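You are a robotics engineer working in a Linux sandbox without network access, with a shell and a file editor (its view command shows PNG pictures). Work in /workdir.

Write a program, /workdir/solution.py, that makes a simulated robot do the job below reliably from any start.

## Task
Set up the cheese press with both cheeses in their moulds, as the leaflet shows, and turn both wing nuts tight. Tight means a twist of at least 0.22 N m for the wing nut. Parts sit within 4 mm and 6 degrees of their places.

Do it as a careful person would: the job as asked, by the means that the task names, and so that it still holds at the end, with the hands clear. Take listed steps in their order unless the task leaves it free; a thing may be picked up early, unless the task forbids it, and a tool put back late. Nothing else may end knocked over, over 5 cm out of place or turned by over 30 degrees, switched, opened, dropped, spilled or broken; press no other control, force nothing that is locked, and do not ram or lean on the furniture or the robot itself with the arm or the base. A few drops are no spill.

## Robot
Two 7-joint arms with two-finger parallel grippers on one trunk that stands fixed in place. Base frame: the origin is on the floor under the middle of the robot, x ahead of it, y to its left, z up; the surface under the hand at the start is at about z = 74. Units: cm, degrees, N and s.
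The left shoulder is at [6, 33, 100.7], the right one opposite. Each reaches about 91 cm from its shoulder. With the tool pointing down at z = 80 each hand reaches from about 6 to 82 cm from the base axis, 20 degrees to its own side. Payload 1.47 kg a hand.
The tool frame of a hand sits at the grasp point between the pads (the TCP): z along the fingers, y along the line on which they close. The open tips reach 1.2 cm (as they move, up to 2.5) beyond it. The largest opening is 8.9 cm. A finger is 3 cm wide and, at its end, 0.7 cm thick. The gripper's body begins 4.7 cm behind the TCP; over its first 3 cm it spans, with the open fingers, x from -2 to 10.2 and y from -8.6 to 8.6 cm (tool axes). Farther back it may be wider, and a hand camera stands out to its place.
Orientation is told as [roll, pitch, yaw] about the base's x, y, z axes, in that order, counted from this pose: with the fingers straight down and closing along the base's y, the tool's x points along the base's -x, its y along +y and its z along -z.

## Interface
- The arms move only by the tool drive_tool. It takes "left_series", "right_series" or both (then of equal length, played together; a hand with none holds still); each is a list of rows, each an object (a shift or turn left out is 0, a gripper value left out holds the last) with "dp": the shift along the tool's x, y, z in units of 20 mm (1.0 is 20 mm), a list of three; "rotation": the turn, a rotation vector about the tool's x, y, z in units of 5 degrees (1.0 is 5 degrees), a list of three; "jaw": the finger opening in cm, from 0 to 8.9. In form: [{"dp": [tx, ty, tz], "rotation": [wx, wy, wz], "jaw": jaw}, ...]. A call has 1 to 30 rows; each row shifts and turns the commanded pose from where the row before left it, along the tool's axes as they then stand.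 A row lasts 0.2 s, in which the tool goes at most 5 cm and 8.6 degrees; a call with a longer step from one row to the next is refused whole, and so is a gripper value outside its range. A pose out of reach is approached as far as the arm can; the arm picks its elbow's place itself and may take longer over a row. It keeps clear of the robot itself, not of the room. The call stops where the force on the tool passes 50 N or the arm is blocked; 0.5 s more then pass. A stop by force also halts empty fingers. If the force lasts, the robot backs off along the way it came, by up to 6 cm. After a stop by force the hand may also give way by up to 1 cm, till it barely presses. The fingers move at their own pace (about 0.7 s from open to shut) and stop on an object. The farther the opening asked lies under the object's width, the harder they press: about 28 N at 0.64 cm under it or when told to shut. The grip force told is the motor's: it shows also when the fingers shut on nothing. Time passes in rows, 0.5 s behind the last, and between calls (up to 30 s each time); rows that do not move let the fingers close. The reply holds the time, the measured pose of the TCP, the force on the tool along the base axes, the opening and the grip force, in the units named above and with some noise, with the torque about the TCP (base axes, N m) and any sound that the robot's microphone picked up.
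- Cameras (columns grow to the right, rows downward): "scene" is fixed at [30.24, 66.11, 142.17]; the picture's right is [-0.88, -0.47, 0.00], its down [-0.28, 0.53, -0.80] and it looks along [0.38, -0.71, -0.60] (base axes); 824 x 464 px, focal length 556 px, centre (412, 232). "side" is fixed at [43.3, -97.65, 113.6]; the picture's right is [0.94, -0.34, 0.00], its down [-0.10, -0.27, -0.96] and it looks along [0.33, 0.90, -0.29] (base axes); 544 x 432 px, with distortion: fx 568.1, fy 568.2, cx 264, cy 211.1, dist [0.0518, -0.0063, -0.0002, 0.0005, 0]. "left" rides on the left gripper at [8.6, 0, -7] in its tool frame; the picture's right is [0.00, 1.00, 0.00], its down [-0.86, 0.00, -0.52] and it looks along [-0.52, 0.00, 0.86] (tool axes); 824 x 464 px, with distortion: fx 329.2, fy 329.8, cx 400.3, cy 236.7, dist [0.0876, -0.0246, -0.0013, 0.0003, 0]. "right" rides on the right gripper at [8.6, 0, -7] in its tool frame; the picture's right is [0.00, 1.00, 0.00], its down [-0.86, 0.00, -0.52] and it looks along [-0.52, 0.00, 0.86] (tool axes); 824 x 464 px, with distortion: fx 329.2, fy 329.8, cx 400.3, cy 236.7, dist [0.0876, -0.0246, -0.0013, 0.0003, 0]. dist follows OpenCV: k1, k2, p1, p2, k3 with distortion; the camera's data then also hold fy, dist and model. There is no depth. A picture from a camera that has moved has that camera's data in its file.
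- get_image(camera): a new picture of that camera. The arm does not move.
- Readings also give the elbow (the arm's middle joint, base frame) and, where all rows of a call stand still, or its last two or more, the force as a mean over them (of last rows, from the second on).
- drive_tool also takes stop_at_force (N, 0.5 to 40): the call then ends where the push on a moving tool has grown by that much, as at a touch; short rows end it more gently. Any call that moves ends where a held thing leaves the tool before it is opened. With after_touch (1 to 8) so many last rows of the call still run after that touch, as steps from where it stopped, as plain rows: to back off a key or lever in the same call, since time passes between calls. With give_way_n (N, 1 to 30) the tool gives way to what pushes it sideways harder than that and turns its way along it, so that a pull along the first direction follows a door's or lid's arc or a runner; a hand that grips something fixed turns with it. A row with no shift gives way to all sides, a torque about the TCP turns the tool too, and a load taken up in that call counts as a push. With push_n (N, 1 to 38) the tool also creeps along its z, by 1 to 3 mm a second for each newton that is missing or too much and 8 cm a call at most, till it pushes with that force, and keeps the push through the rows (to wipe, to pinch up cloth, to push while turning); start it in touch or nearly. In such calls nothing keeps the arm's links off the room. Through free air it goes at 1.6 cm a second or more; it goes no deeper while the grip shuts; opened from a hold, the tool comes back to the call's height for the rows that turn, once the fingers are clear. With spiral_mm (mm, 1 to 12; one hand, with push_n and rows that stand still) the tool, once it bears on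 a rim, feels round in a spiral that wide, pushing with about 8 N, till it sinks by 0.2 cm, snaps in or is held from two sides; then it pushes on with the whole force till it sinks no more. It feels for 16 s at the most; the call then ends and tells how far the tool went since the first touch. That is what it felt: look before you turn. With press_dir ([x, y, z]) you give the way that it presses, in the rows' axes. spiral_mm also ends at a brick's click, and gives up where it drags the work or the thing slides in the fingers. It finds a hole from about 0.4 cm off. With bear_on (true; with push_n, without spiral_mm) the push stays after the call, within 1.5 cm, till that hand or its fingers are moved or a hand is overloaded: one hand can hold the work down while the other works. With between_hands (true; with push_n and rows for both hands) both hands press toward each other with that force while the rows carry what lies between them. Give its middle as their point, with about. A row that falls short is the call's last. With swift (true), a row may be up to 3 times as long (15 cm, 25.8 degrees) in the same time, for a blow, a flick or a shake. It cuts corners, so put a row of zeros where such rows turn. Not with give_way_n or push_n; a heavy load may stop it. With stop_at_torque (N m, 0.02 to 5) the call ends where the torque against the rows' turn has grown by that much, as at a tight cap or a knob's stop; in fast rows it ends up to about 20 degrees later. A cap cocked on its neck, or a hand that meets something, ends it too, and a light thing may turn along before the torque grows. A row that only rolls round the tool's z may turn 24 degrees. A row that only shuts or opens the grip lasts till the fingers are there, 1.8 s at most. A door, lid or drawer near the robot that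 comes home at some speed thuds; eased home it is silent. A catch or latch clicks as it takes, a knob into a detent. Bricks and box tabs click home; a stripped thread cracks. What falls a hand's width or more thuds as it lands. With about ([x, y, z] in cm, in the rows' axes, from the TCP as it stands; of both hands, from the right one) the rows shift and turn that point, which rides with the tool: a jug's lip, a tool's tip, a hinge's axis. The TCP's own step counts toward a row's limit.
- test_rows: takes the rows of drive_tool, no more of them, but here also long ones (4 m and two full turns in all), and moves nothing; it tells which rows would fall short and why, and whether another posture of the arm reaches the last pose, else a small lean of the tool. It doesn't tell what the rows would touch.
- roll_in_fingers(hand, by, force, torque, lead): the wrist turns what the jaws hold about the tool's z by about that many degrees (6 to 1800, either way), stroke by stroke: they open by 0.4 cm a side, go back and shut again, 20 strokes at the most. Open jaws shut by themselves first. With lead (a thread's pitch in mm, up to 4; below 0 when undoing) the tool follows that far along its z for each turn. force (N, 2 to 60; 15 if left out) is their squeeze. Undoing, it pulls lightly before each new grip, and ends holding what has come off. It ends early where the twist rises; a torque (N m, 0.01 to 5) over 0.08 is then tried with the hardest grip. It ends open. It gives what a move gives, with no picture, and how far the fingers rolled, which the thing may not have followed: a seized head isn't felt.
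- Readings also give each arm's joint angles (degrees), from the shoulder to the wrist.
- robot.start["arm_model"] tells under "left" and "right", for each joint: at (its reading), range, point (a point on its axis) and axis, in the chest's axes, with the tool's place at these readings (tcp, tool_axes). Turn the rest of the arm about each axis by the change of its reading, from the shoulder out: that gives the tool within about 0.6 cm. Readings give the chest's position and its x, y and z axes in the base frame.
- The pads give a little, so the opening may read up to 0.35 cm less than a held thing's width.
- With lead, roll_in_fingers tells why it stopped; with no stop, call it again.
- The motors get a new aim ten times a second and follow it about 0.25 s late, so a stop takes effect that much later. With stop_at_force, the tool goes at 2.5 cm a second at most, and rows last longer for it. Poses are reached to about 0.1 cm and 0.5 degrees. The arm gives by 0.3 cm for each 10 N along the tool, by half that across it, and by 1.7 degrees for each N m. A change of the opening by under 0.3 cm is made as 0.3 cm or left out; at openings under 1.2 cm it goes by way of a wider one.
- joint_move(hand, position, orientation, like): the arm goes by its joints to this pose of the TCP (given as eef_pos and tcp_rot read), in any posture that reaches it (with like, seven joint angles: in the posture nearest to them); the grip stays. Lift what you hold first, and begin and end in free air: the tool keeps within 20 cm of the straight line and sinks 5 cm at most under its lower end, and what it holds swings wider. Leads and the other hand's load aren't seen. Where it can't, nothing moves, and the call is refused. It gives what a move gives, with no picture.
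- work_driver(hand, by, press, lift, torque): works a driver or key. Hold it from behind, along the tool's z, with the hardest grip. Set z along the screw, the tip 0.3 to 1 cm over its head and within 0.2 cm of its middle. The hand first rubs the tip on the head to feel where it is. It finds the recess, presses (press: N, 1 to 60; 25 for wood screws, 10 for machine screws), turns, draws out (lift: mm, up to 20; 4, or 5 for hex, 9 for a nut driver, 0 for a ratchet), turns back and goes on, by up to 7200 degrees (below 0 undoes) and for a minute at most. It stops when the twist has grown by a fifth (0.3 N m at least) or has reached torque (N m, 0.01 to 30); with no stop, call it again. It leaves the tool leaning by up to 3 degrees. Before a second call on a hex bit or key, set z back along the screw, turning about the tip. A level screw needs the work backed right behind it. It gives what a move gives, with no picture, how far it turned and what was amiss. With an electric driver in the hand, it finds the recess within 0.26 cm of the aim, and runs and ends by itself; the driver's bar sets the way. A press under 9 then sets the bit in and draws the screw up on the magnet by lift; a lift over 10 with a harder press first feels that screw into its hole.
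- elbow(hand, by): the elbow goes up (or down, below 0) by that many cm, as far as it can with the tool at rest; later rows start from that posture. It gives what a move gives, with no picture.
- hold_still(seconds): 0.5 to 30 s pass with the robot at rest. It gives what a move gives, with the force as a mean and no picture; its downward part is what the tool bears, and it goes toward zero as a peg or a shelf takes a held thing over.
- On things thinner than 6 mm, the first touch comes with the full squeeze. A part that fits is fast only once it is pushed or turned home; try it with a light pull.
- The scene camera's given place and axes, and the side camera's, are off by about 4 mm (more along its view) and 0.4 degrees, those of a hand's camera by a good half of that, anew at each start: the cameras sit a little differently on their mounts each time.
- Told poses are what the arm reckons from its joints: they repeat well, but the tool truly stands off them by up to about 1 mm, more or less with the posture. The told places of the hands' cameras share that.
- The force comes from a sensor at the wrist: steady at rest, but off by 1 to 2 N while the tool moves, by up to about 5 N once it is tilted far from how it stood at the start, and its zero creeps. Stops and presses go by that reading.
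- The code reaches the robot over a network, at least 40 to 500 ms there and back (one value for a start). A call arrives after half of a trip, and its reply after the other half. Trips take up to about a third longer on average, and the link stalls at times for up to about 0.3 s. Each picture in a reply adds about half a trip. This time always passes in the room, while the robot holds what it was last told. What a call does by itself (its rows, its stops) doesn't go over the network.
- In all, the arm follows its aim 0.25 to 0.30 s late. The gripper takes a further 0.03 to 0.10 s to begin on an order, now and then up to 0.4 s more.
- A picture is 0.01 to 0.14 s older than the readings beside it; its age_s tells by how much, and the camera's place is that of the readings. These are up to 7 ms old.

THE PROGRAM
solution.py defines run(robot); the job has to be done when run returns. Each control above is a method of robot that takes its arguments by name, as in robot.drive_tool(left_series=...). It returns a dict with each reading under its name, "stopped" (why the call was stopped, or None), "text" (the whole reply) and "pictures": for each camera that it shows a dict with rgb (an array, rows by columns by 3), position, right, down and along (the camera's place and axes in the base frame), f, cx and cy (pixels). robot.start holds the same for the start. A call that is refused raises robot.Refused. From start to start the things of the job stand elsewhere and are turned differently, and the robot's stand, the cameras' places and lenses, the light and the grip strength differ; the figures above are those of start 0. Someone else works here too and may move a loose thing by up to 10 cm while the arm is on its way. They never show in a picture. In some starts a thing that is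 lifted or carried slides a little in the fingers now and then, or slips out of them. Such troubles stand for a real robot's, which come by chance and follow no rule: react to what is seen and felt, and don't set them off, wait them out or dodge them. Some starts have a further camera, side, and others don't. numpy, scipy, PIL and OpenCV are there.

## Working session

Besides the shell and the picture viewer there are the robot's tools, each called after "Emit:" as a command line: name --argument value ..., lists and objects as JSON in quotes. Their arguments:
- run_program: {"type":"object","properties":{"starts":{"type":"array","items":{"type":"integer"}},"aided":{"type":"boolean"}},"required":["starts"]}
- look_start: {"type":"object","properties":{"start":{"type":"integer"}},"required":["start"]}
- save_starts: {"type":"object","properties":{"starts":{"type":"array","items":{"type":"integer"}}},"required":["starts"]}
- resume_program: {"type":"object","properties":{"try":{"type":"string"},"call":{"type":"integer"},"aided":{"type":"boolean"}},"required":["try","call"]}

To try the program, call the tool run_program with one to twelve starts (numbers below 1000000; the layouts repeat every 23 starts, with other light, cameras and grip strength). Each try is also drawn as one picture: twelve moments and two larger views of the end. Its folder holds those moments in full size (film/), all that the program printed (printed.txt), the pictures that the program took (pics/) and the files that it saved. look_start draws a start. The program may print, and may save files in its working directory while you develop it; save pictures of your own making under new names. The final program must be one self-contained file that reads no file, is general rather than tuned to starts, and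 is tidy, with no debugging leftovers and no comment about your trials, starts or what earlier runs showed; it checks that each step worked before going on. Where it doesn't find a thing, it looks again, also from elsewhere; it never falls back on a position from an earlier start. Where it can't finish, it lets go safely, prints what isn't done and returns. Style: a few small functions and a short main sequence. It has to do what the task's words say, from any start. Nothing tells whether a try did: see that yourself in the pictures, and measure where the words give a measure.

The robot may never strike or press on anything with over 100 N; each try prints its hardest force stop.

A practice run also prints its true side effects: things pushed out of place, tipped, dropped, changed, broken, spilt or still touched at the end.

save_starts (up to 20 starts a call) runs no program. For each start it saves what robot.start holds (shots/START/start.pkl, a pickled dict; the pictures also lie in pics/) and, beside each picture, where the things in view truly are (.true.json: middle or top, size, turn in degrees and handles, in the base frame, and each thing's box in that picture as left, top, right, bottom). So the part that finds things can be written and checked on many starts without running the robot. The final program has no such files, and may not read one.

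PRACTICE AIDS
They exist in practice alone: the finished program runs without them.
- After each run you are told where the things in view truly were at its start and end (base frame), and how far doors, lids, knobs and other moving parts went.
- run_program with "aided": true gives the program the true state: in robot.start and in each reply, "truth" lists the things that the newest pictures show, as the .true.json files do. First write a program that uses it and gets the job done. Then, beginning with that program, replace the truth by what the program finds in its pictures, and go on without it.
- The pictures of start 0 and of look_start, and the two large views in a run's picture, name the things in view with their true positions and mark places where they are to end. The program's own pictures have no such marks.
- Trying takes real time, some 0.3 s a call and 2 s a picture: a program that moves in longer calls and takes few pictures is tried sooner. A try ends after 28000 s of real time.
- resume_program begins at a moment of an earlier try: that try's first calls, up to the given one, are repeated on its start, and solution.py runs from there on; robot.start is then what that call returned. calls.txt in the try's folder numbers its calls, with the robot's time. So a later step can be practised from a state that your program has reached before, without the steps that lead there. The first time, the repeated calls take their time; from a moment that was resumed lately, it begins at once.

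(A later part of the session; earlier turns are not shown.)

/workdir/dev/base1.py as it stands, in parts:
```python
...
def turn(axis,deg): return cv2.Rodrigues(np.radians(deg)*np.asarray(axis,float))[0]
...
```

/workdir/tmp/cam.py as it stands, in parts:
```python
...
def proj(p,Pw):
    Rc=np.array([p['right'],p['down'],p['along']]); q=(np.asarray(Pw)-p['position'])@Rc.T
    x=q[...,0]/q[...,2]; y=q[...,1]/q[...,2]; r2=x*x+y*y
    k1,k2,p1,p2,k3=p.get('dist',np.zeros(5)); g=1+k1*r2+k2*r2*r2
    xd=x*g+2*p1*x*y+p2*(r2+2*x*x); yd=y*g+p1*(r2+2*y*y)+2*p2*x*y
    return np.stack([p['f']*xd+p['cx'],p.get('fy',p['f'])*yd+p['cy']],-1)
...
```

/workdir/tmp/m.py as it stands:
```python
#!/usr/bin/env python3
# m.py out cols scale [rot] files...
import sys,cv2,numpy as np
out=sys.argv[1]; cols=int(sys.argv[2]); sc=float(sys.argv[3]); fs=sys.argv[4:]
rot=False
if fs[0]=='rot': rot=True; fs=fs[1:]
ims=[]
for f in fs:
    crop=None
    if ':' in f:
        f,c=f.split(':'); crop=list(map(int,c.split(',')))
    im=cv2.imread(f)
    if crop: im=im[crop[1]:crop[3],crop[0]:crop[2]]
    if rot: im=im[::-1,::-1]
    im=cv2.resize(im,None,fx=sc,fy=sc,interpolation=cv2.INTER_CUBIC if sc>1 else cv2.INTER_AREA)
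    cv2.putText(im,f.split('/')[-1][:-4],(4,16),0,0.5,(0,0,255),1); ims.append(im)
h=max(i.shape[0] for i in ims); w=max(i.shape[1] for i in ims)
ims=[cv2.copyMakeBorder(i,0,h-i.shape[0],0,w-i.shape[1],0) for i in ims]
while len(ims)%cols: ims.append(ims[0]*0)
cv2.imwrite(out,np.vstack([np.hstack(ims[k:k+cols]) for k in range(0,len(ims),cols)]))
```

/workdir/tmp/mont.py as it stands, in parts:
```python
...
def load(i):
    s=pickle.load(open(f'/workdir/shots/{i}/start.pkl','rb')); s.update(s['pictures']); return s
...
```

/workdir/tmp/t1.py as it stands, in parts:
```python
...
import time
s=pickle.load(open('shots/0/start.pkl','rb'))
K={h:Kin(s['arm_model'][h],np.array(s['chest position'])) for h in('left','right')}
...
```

```bash
cd /workdir; cat solution.py; ls runs/004_start0/pics | head -40; ls shots/1 shots/1/pics; cat runs/008_start0/printed.txt | tail -30
```

```text
import numpy as np, cv2, pickle
from scipy.spatial.transform import Rotation as Rot
DOWN=np.diag([-1.,1.,-1.])
def rpy(r,p,y): return Rot.from_euler('xyz',[r,p,y],degrees=True).as_matrix()@DOWN
def to_rpy(R): return Rot.from_matrix(R@DOWN).as_euler('xyz',degrees=True)
def turn(axis,deg): return cv2.Rodrigues(np.radians(deg)*np.asarray(axis,float))[0]
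X,Y,Z=np.eye(3)
def T(az,t,spin=0): return turn(Z,az)@turn(Y,-t)@turn(Z,180+spin)@DOWN
class Kin:
    def __init__(s,model,chest):
        s.at=np.array(model['at']); s.lim=np.array(model['range']); s.pt=np.array(model['point'])+chest
        s.ax=np.array(model['axis']); s.ax/=np.linalg.norm(s.ax,axis=1)[:,None]
        s.tcp=np.array(model['tcp'])+chest; s.R=np.array(model['tool_axes']).T
    def fk(s,q):
        R=np.eye(3); t=np.zeros(3); P=[];A=[]
        for p,a,d in zip(s.pt,s.ax,q-s.at):
            P.append(R@p+t); A.append(R@a); Q=turn(a,d); t=t+R@(p-Q@p); R=R@Q
        return R@s.tcp+t,R@s.R,np.array(P),np.array(A)
    def ik(s,p,R,q0=None):
        if q0 is None:
            best=None
            side=-s.ax[0][2]; d=p-s.pt[0]; az=np.degrees(np.arctan2(d[1],d[0]))
            for j7 in (0,-120,120):
                q=s.ik(p,R,np.array([-side*az,15,0,100,0,50,j7],float))
                if q is not None and (best is None or abs(q[2])+abs(q[4])<abs(best[2])+abs(best[4])): best=q
            return best
        q=q0.copy()
        for it in range(60):
            pp,RR,P,A=s.fk(q)
            e=np.r_[p-pp,20*cv2.Rodrigues(R@RR.T)[0].ravel()]
            if np.linalg.norm(e)<0.02: return q
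            J=np.vstack([np.cross(A,pp-P).T,20*A.T])*np.array([1,1,.3,1,1,1,1])
            dq=np.degrees(J.T@np.linalg.solve(J@J.T+np.eye(6)*1.0,e))*np.array([1,1,.3,1,1,1,1])
            q=q+dq*min(1,25/abs(dq).max()); q=np.clip(q,s.lim[:,0]+3,s.lim[:,1]-3); q[3]=max(q[3],27)
        return None
class Bot:
    def __init__(s,robot):
        s.r=robot; s.last=robot.start
        s.kin={h:Kin(robot.start['arm_model'][h],np.array(robot.start['chest position'])) for h in('left','right')}
    def pose(s,h):
        return np.array(s.last[h+'_eef_pos'],float), rpy(*s.last[h+'_tcp_rot'])
    def rows(s,h,p,R,step=4.5,astep=8.0,jaw=None):
        p0,R0=s.pose(h)
        if R is None: R=R0
        rv=Rot.from_matrix(R0.T@R).as_rotvec()
        n=max(1,int(np.ceil(max(np.linalg.norm(p-p0)/step,np.degrees(np.linalg.norm(rv))/astep))))
        out=[]
        for i in range(n):
            Ri=R0@Rot.from_rotvec(rv*i/n).as_matrix()
            row={'dp':list(map(float,Ri.T@(p-p0)/n/2)),'rotation':list(map(float,np.degrees(rv)/n/5))}
            if jaw is not None: row['jaw']=jaw
            out.append(row)
        return out
    def move(s,h,p,R=None,step=4.5,astep=8.0,jaw=None,**kw):
        rows=s.rows(h,np.array(p,float),R,step,astep,jaw)
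        for i in range(0,len(rows),30):
            s.last=s.r.drive_tool(**{h+'_series':rows[i:i+30]},**kw)
            if s.last['stopped']: print('STOP',s.last['stopped']); break
        return s.last
    def go(s,h,p,R):
        p=np.array(p,float); q=s.kin[h].ik(p,R)
        if q is None: print('no ik',h,p,to_rpy(R)); return False
        try: s.last=s.r.joint_move(hand=h,position=list(map(float,p)),orientation=list(map(float,to_rpy(R))),like=list(map(float,q)))
        except s.r.Refused as e: print('refused',h,p,to_rpy(R).round(),q.round(),e); return False
        pp,RR=s.pose(h)
        print('go',h,s.last['time'],(pp-p).round(2),np.degrees(cv2.Rodrigues(RR@R.T)[0].ravel()).round(1),q.round(),s.last[h+'_joint angles'],s.last['stopped'])
        return True
    def jaw(s,h,j):
        s.last=s.r.drive_tool(**{h+'_series':[{'jaw':j}]}); return s.last
    def pic(s,cam):
        r=s.r.get_image(camera=cam); return r['pictures'][cam]
def run(robot):
    h='right'
    class B: last=robot.start
    b=B
    def show(tag):
        r=b.last; n=[(t['centre'],t['yaw'],t['tilt']) for t in r['truth'] if t['name']=='wing nut' and t['centre'][1]<-10]
        print(tag,r['time'],r[h+'_eef_pos'],r[h+'_tcp_rot'],r[h+'_finger_gap'],r[h+'_contact_force'],r[h+'_ft_torque'],n,r[h+'_joint angles'][6], [l[:90] for l in r['text'].split('\n') if not l.startswith(('time','left','right','chest'))])
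    def rows(rs,**kw): b.last=robot.drive_tool(right_series=rs,**kw)
    show('start'); print(robot.start.keys())
    rows([{'jaw':5.6}]); show('open')
    rows([{'rotation':[0,0,-4.5]}]*8); show('back')
    for k in range(14):
        rows([{'jaw':0 if k<2 else 2.2}]); show('shut')
        if k<2:
            for i in range(4): rows([{'rotation':[0,0,4.5]}]*2,push_n=3); show('turn')
        else:
            rows([{'rotation':[0,0,4.5]}]*8,stop_at_torque=.2); show('fork')
            if b.last['stopped']: break
        rows([{'jaw':5.6}]+[{'rotation':[0,0,-4.5]}]*8)
000_left.json
000_left.png
000_right.json
000_right.png
000_scene.json
000_scene.png
000_side.json
000_side.png
015_right.json
015_right.png
018_right.json
018_right.png
022_right.json
022_right.png
025_right.json
025_right.png
029_right.json
029_right.png
032_right.json
032_right.png
036_right.json
036_right.png
040_right.json
040_right.png
043_right.json
043_right.png
047_right.json
047_right.png
050_right.json
050_right.png
054_right.json
054_right.png
057_right.json
057_right.png
061_right.json
061_right.png
064_right.json
064_right.png
068_right.json
068_right.png
shots/1:
pics
start.pkl

shots/1/pics:
000_left.json
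000_left.png
000_left.true.json
000_right.json
000_right.png
000_right.true.json
000_scene.json
000_scene.png
000_scene.true.json
000_side.json
000_side.png
000_side.true.json
turn 50.6 [67.3, -22.6, 91.82] [-0.3, 0.0, 160.0] 1.79 [-2.4, 0.2, 3.3] [0.09, 0.06, 0.03] [([67.3, -22.7, 90.5], -18.0, 0)] 34.0 []
turn 51.8 [67.33, -22.57, 91.8] [0.0, -0.2, 115.0] 1.79 [-1.1, 1.4, 2.5] [0.03, 0.04, 0.0] [([67.3, -22.7, 90.5], -63.0, 0)] 76.3 []
turn 53.0 [67.35, -22.57, 91.78] [-0.2, -0.3, 69.8] 1.79 [0.8, 3.3, 2.1] [0.06, 0.06, 0.03] [([67.3, -22.7, 90.5], -108.0, 0)] 118.9 []
shut 57.9 [67.35, -22.64, 91.69] [0.1, -0.1, -109.9] 1.79 [-0.1, -0.8, 0.2] [0.12, 0.04, 0.0] [([67.3, -22.7, 90.5], -108.0, 0)] -50.7 []
turn 59.1 [67.34, -22.63, 91.67] [0.0, 0.0, -155.1] 1.79 [-1.5, -0.2, 3.0] [-0.06, 0.07, 0.04] [([67.3, -22.7, 90.5], -153.0, 0)] -8.5 []
turn 60.3 [67.34, -22.61, 91.66] [0.0, 0.0, 159.9] 1.79 [-2.5, 0.8, 2.9] [0.02, 0.04, 0.04] [([67.3, -22.7, 90.5], 162.0, 0)] 33.7 []
turn 61.5 [67.35, -22.6, 91.64] [-0.1, -0.1, 115.0] 1.79 [-2.0, 1.0, 3.2] [-0.02, 0.11, 0.04] [([67.3, -22.7, 90.4], 117.0, 0)] 75.8 []
turn 62.7 [67.36, -22.6, 91.61] [0.0, -0.2, 70.0] 1.79 [-1.0, 1.4, 1.9] [0.06, 0.04, 0.03] [([67.3, -22.7, 90.4], 72.0, 0)] 118.0 []
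shut 67.0 [67.29, -22.7, 91.54] [0.0, 0.0, -110.0] 2.18 [-0.1, 0.0, -0.2] [-0.01, -0.01, 0.0] [([67.3, -22.7, 90.4], 72.0, 0)] -52.1 []
fork 69.5 [67.37, -22.68, 91.46] [-0.2, 0.1, 70.0] 2.22 [0.1, -0.1, -0.1] [0.03, 0.06, 0.02] [([67.3, -22.7, 90.4], -80.0, 0)] 117.7 []
shut 73.8 [67.37, -22.67, 91.48] [0.1, 0.0, -109.9] 2.18 [-0.1, 0.0, 0.0] [0.01, 0.01, 0.0] [([67.3, -22.7, 90.4], -80.0, 0)] -51.6 []
fork 76.1 [67.37, -22.7, 91.44] [-0.1, 0.0, 69.9] 2.22 [0.1, -0.1, 0.2] [0.04, 0.05, 0.03] [([67.3, -22.7, 90.3], 100.0, 0)] 118.2 []
shut 80.8 [67.38, -22.69, 91.46] [0.1, 0.0, -109.9] 2.22 [-0.3, -0.1, -0.1] [0.02, 0.04, 0.0] [([67.3, -22.7, 90.3], 100.0, 0)] -52.1 []
fork 83.1 [67.37, -22.69, 91.42] [-0.1, -0.1, 69.7] 2.26 [-0.1, 0.4, -0.2] [-0.01, 0.07, 0.03] [([67.3, -22.7, 90.3], -80.0, 0)] 117.9 []
shut 87.5 [67.37, -22.67, 91.44] [0.1, 0.0, -109.8] 2.15 [0.4, -0.4, 0.2] [0.07, 0.04, 0.01] [([67.3, -22.7, 90.3], -80.0, 0)] -51.8 []
fork 89.9 [67.37, -22.71, 91.46] [-0.1, -0.2, 70.1] 2.18 [0.3, -0.6, 0.0] [-0.04, 0.04, 0.03] [([67.3, -22.7, 90.2], 100.0, 0)] 117.1 []
shut 94.2 [67.36, -22.64, 91.43] [0.1, 0.0, -110.0] 2.18 [0.6, 0.0, -0.3] [-0.01, 0.07, 0.01] [([67.3, -22.7, 90.2], 100.0, 0)] -51.8 []
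fork 96.5 [67.37, -22.68, 91.45] [-0.1, -0.1, 70.0] 2.18 [-0.6, -0.5, -0.1] [0.04, 0.01, 0.03] [([67.3, -22.7, 90.1], -80.0, 0)] 117.9 []
shut 101.2 [67.37, -22.66, 91.44] [0.0, 0.0, -109.9] 2.18 [-0.3, -0.1, 0.2] [0.0, 0.02, 0.0] [([67.3, -22.7, 90.1], -80.0, 0)] -52.2 []
fork 104.1 [67.36, -22.67, 91.47] [-0.1, -0.2, 70.1] 2.22 [0.0, 0.3, -0.5] [-0.02, 0.05, 0.02] [([67.3, -22.7, 90.1], 100.0, 0)] 117.3 []
shut 108.3 [67.35, -22.68, 91.49] [0.2, 0.0, -110.0] 2.22 [0.6, 0.0, 0.4] [-0.02, 0.02, 0.01] [([67.3, -22.7, 90.1], 100.0, 0)] -51.8 []
fork 110.7 [67.37, -22.69, 91.45] [-0.1, -0.1, 69.9] 2.22 [0.9, -0.7, 0.2] [-0.01, 0.02, 0.03] [([67.3, -22.7, 90.0], -80.0, 0)] 118.2 []
shut 114.7 [67.37, -22.68, 91.51] [0.0, 0.0, -109.8] 2.22 [0.5, 0.2, 0.4] [-0.04, 0.03, 0.01] [([67.3, -22.7, 90.0], -80.0, 0)] -52.2 []
fork 117.0 [67.39, -22.72, 91.48] [0.0, -0.1, 69.8] 2.26 [0.6, 0.3, -0.5] [-0.01, 0.04, 0.04] [([67.3, -22.7, 89.9], 100.0, 0)] 117.8 []
shut 121.2 [67.38, -22.67, 91.53] [0.2, 0.0, -109.9] 2.15 [0.1, 0.3, 0.2] [-0.03, 0.07, 0.0] [([67.3, -22.7, 89.9], 99.0, 0)] -51.6 []
fork 123.5 [67.38, -22.68, 91.49] [0.0, -0.1, 69.7] 2.18 [-0.5, -0.1, 0.2] [0.01, 0.07, 0.04] [([67.3, -22.7, 89.9], -81.0, 0)] 117.6 []
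shut 127.7 [67.38, -22.68, 91.44] [0.0, -0.1, -110.0] 2.18 [0.6, 0.1, 0.3] [-0.01, 0.1, 0.0] [([67.3, -22.7, 89.9], -81.0, 0)] -51.9 []
fork 130.4 [67.37, -22.67, 91.47] [-0.1, 0.2, 69.8] 2.18 [0.0, 0.0, -0.5] [0.05, 0.02, 0.04] [([67.3, -22.7, 89.8], 100.0, 0)] 118.1 []
shut 134.7 [67.35, -22.71, 91.5] [0.1, -0.1, -110.0] 2.18 [0.8, -0.2, -0.4] [0.01, 0.0, 0.02] [([67.3, -22.7, 89.8], 100.0, 0)] -51.5 []
fork 135.9 [67.23, -22.39, 91.47] [-0.2, 0.0, -136.9] 2.22 [-1.9, 3.5, 0.0] [0.13, 0.11, 0.04] [([66.5, -23.1, 89.8], 66.0, 0)] -26.4 ['stopped in row 3 (right hand): the torque grew by the amount asked; the commanded pose is ']
```

View /workdir/start0/pics/000_scene.png

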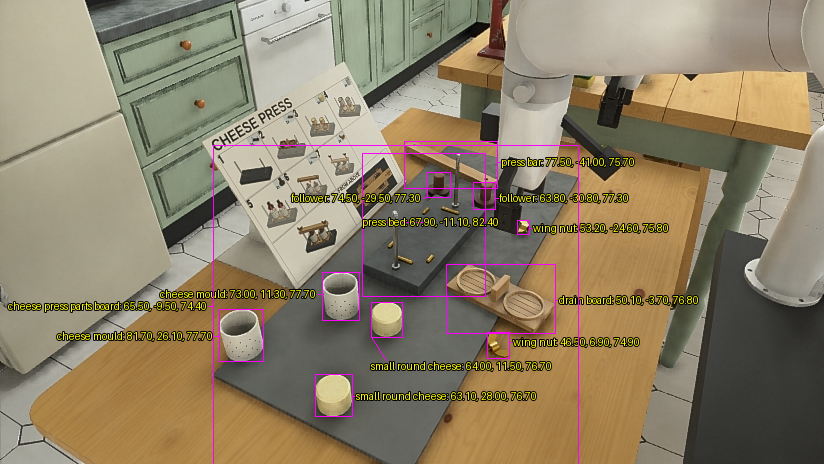

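```bash
cd /workdir; ls runs/004_start0/pics/*right.png runs/005_start0/pics/*left.png; python3 tmp/m.py tmp/a.png 2 1 $(ls runs/004_start0/pics/*right.png | sed -n '2p;4p;6p;8p') $(ls runs/005_start0/pics/*left.png | sed -n '2p;4p')
```

```text
runs/004_start0/pics/000_right.png
runs/004_start0/pics/015_right.png
runs/004_start0/pics/018_right.png
runs/004_start0/pics/022_right.png
runs/004_start0/pics/025_right.png
runs/004_start0/pics/029_right.png
runs/004_start0/pics/032_right.png
runs/004_start0/pics/036_right.png
runs/004_start0/pics/040_right.png
runs/004_start0/pics/043_right.png
runs/004_start0/pics/047_right.png
runs/004_start0/pics/050_right.png
runs/004_start0/pics/054_right.png
runs/004_start0/pics/057_right.png
runs/004_start0/pics/061_right.png
runs/004_start0/pics/064_right.png
runs/004_start0/pics/068_right.png
runs/004_start0/pics/071_right.png
runs/004_start0/pics/075_right.png
runs/004_start0/pics/082_right.png
runs/004_start0/pics/085_right.png
runs/004_start0/pics/089_right.png
runs/004_start0/pics/092_right.png
runs/004_start0/pics/096_right.png
runs/005_start0/pics/000_left.png
runs/005_start0/pics/005_left.png
runs/005_start0/pics/007_left.png
runs/005_start0/pics/010_left.png
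runs/005_start0/pics/013_left.png
runs/005_start0/pics/015_left.png
runs/005_start0/pics/017_left.png
runs/005_start0/pics/020_left.png
runs/005_start0/pics/022_left.png
runs/005_start0/pics/025_left.png
runs/005_start0/pics/027_left.png
runs/005_start0/pics/029_left.png
runs/005_start0/pics/032_left.png
runs/005_start0/pics/035_left.png
runs/005_start0/pics/037_left.png
runs/005_start0/pics/040_left.png
runs/005_start0/pics/042_left.png
runs/005_start0/pics/045_left.png
runs/005_start0/pics/050_left.png
runs/005_start0/pics/053_left.png
runs/005_start0/pics/055_left.png
runs/005_start0/pics/057_left.png
runs/005_start0/pics/060_left.png
runs/005_start0/pics/062_left.png
runs/005_start0/pics/065_left.png
runs/005_start0/pics/067_left.png
runs/005_start0/pics/071_left.png
runs/005_start0/pics/074_left.png
```

View /workdir/tmp/a.png

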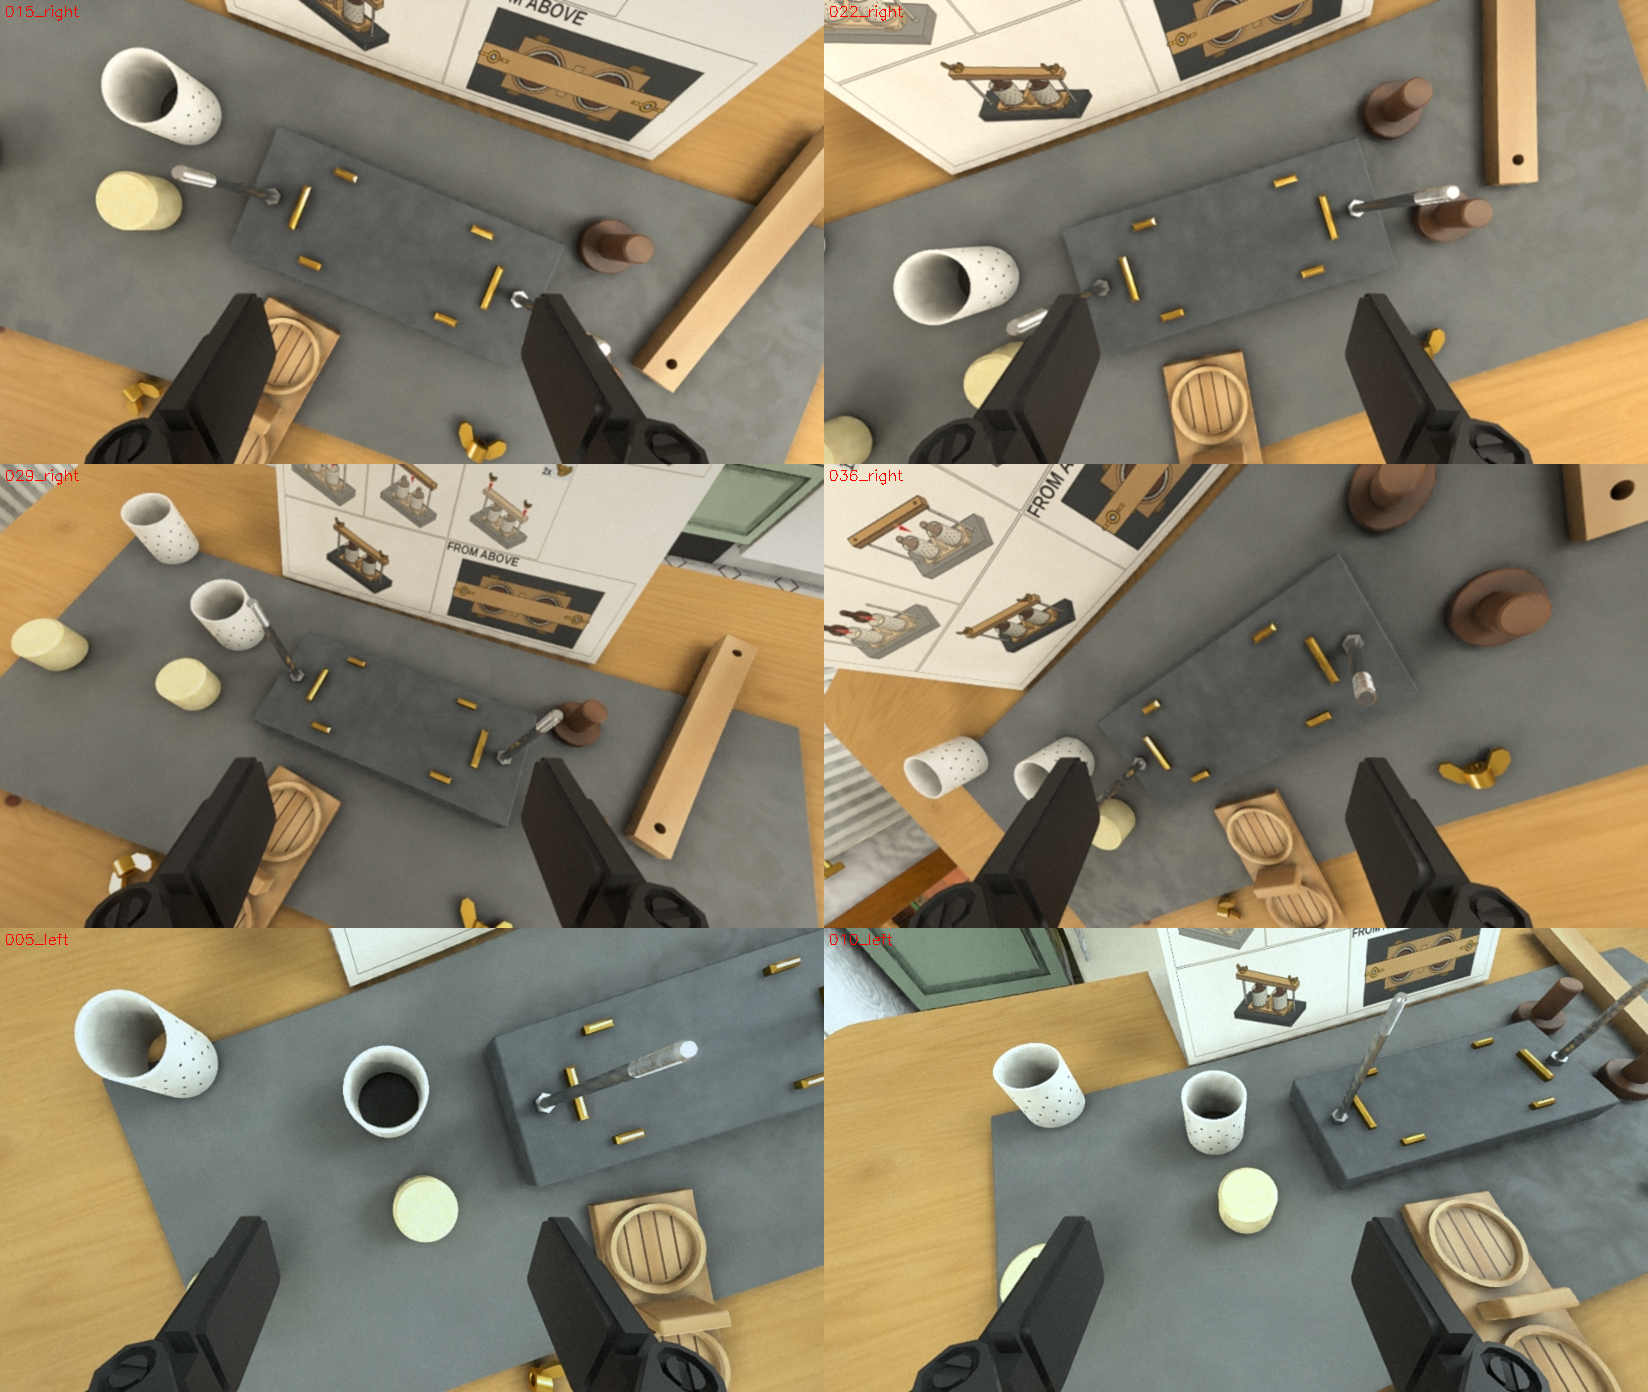

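```bash
cd /workdir; cat > tmp/leaf.py <<'E'
import sys; sys.path.insert(0,'tmp')
from cam import *
import json,glob,re
from scipy.optimize import least_squares
s=pickle.load(open('shots/0/start.pkl','rb')); p=s['pictures']['scene']
uv=np.array([[203,141],[346,62],[406,186],[296,288]],float)
def corners(x):
    cx,cy,z0,w,h,lean,yaw=x
    up=np.array([np.sin(np.radians(lean)),0,np.cos(np.radians(lean))])*h
    P=np.array([[0,w/2,0]+up,[0,-w/2,0]+up,[0,-w/2,0],[0,w/2,0]])
    return P@turn(Z,yaw).T+[cx,cy,z0]
f=lambda x: np.r_[(proj(p,corners(x))-uv).ravel(),(x[2]-74.5)*5]
r=least_squares(f,[84,-10,74.5,36,30,30,0]); print(r.x.round(1),r.fun.round(1))
lay=open('tmp/lay.txt').read().split('\n'); ims=[]
slates={};k=-1
for l in lay:
    if l[:1].isdigit(): k=int(l.split()[0])
    m=re.search(r'parts b \[(.*?)\] \[.*?\] (\S+)',l)
    if m: slates[k]=(eval(m.group(1)),float(m.group(2)))
slates[15]=((65.5,-9.5,74.4),-90); slates[19]=((64.4,5.3,74.4),-91)
for k in range(23):
    s=pickle.load(open(f'shots/{k}/start.pkl','rb')); q=s['pictures']['scene']; im=q['rgb'][:,:,::-1].copy()
    c,y=slates[k]; x=r.x.copy(); x[0]+=c[0]-65.5; x[1]+=c[1]+9.5
    P=proj(q,corners(x)); cv2.polylines(im,[P.round().astype(np.int32)],True,(0,0,255),2)
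    cv2.putText(im,str(k),(5,40),0,1.3,(0,0,255),3); ims.append(cv2.resize(im,None,fx=.48,fy=.48,interpolation=cv2.INTER_AREA))
ims.append(ims[0]*0)
cv2.imwrite('tmp/a.png',np.vstack([np.hstack(ims[i:i+4]) for i in range(0,24,4)]))
E
python3 tmp/leaf.py
```

```text
[83.4 -9.4 74.5 40.4 29.8 29.5 -0.8] [ 0.5 -1.  -0.5  1.1  0.4 -1.  -0.5  1.   0. ]
```

View /workdir/tmp/a.png

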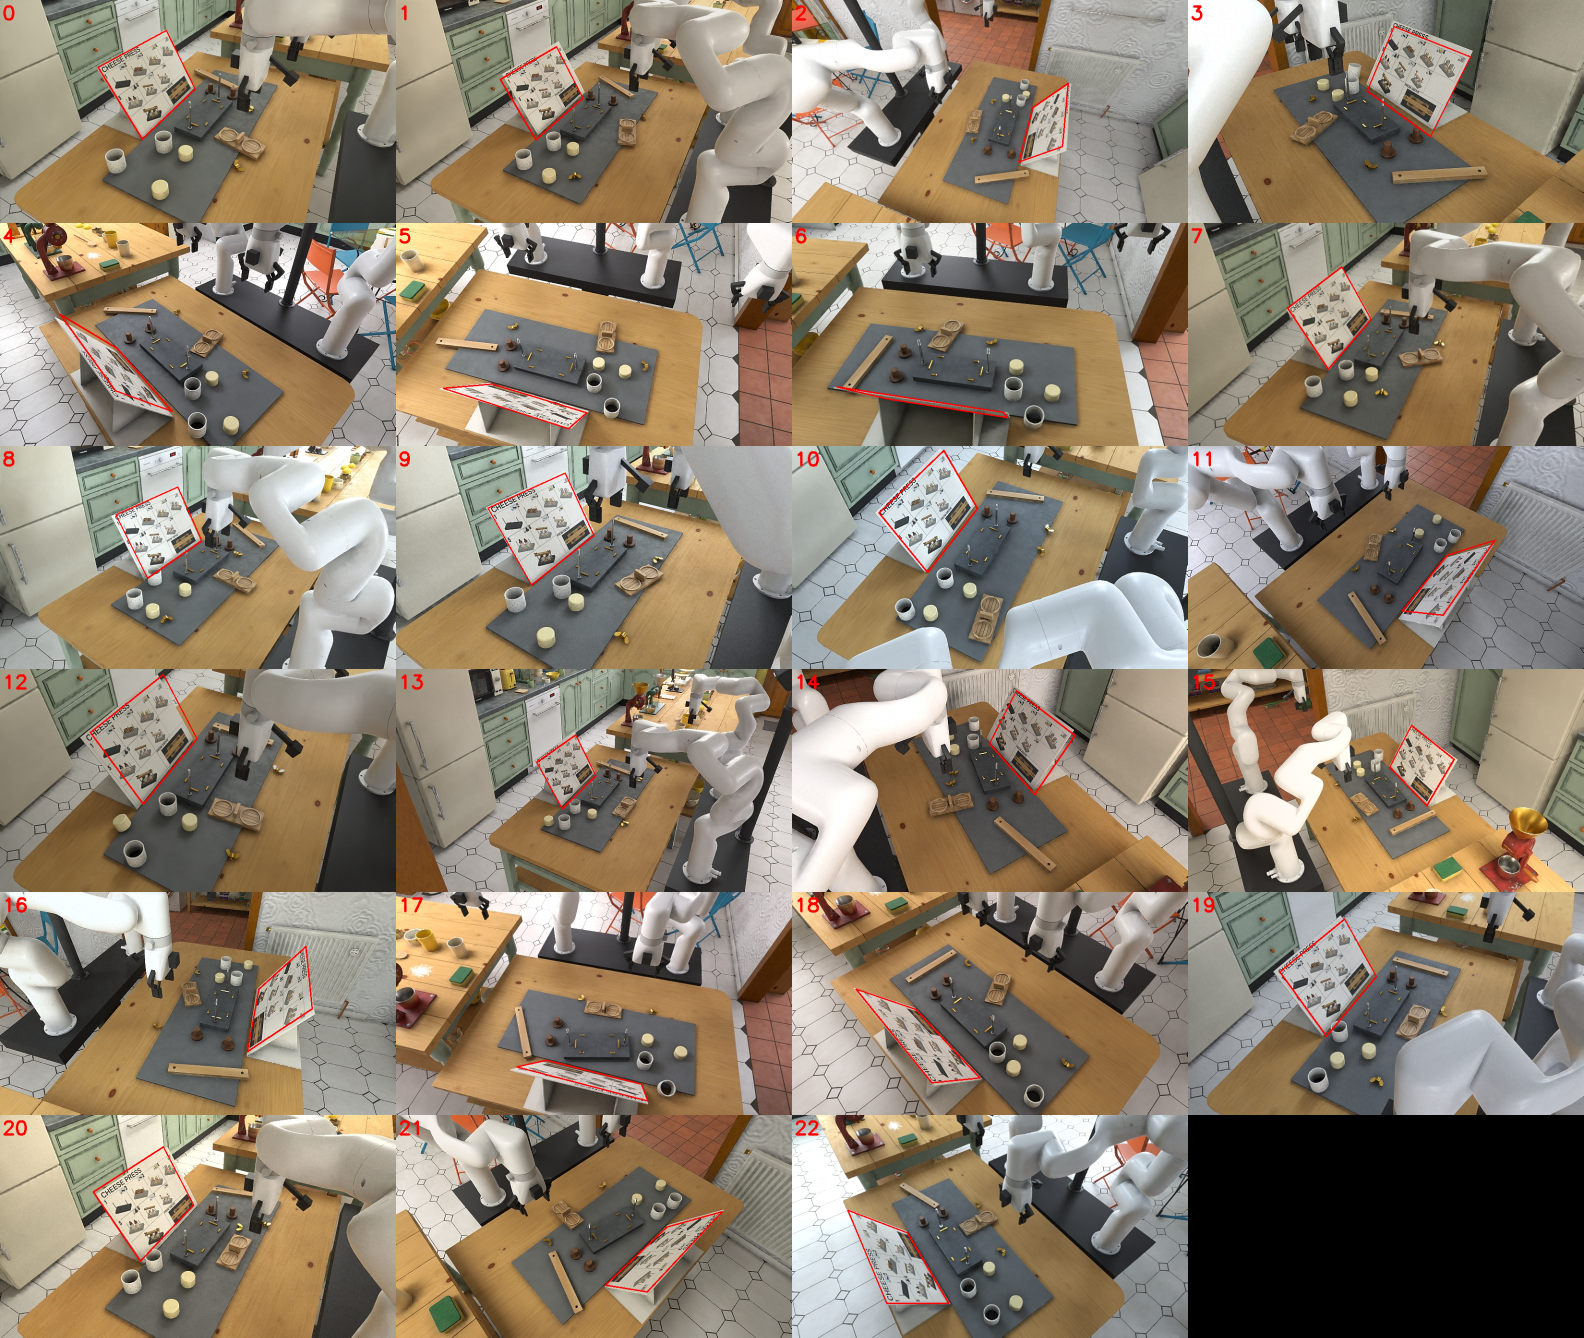

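```bash
cd /workdir; mkdir -p src; python3 - <<'E'
import pickle,numpy as np
s=pickle.load(open('shots/0/start.pkl','rb'))
for h in ('left','right'):
    m=s['arm_model'][h]; print(h)
    for k,v in m.items(): print(' ',k,v)
print(s.keys()); print({k:(v if k!='rgb' else v.shape) for k,v in s['pictures']['left'].items()})
import json; print(open('shots/0/pics/000_scene.true.json').read()[:900])
E
```

```text
left
  at [28.88, -2.37, 3.18, 108.33, 0.14, 74.05, -147.98]
  range [[-175.0, 175.0], [-116.0, 118.0], [-175.0, 175.0], [-3.0, 181.0], [-175.0, 175.0], [-95.0, 178.0], [-175.0, 175.0]]
  point [[6.0, 33.0, 0.0], [6.0, 33.0, 0.0], [4.94, 33.59, 29.27], [9.38, 30.8, 29.49], [39.1, 12.2, 27.52], [39.1, 12.2, 27.52], [45.54, 8.17, 17.82]]
  axis [[0.0, 0.0, -1.0], [0.4829, 0.8757, 0.0], [0.0363, -0.02, -0.9991], [0.5307, 0.8476, 0.0023], [-0.8152, 0.5097, 0.275], [0.5301, 0.8479, 0.0], [0.0002, -0.0001, 1.0]]
  slides [False, False, False, False, False, False, False]
  tcp [45.54, 8.17, 2.84]
  tool_axes [[-1.0, -0.0001, 0.0002], [-0.0001, 1.0, 0.0001], [-0.0002, 0.0001, -1.0]]
right
  at [77.49, -36.67, -44.89, 123.73, -25.1, 84.54, -138.7]
  range [[-175.0, 175.0], [-116.0, 118.0], [-175.0, 175.0], [-3.0, 181.0], [-175.0, 175.0], [-95.0, 178.0], [-175.0, 175.0]]
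  point [[6.0, -33.0, 0.0], [6.0, -33.0, 0.0], [2.21, -50.08, 23.5], [6.47, -47.97, 25.72], [34.73, -27.46, 29.51], [34.73, -27.46, 29.51], [40.45, -22.44, 19.82]]
  axis [[0.0, 0.0, 1.0], [-0.9763, 0.2166, 0.0], [-0.1293, -0.583, 0.8021], [-0.569, 0.7061, 0.4215], [0.7472, 0.658, -0.0935], [-0.661, 0.7504, -0.001], [0.0019, 0.0003, -1.0]]
  slides [False, False, False, False, False, False, False]
  tcp [40.48, -22.43, 4.84]
  tool_axes [[-1.0, -0.0013, -0.0019], [-0.0013, 1.0, 0.0003], [0.0019, 0.0003, -1.0]]
dict_keys(['stopped', 'text', 'time', 'left_eef_pos', 'left_tcp_rot', 'left_contact_force', 'left_ft_torque', 'left_finger_gap', 'left_grasp_force', 'left_joint angles', 'left_elbow', 'right_eef_pos', 'right_tcp_rot', 'right_contact_force', 'right_ft_torque', 'right_finger_gap', 'right_grasp_force', 'right_joint angles', 'right_elbow', 'chest position', 'chest axes', 'pictures', 'arm_model'])
{'position': array([ 36.98,   8.21, 110.57]), 'right': array([-4.0e-04,  1.0e+00, -1.7e-03]), 'down': array([0.8555, 0.0012, 0.5179]), 'along': array([ 0.5179, -0.0013, -0.8555]), 'f': 329.2, 'cx': 400.3, 'cy': 236.7, 'fy': 329.8, 'dist': array([ 0.0876, -0.0246, -0.0013,  0.0003,  0.    ]), 'model': 'radial', 'age_s': 0.037, 'rgb': (464, 824, 3)}
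{"time_s": 0.0, "things": [{"name": "press bed", "centre": [67.9, -11.1, 82.4], "size": [27.4, 12.0, 15.1], "yaw": 87.0, "tilt": 0, "foot_top_z": [74.9, 90.0], "box": [362, 153, 485, 296]}, {"name": "drain board", "centre": [50.1, -3.7, 76.8], "size": [17.6, 7.6, 3.8], "yaw": -9.0, "tilt": 0, "foot_top_z": [74.9, 78.7], "box": [446, 264, 555, 333]}, {"name": "cheese mould", "centre": [73.0, 11.3, 77.7], "size": [5.8, 5.8, 5.6], "yaw": 93.0, "tilt": 0, "foot_top_z": [74.9, 80.5], "box": [322, 272, 359, 320]}, {"name": "small round cheese", "centre": [64.0, 11.5, 76.7], "size": [4.9, 4.9, 3.6], "yaw": -90.0, "tilt": 0, "foot_top_z": [74.9, 78.5], "box": [371, 302, 402, 337]}, {"name": "follower", "centre": [74.5, -29.5, 77.3], "size": [5.0, 5.0, 4.8], "yaw": -90.0, "tilt": 0, "foot_top_z": [74.9, 79.7], "box": [427, 172, 450, 197]}, {"name": "cheese mould", "centre": [81.7, 26.1, 77.7], "s
```

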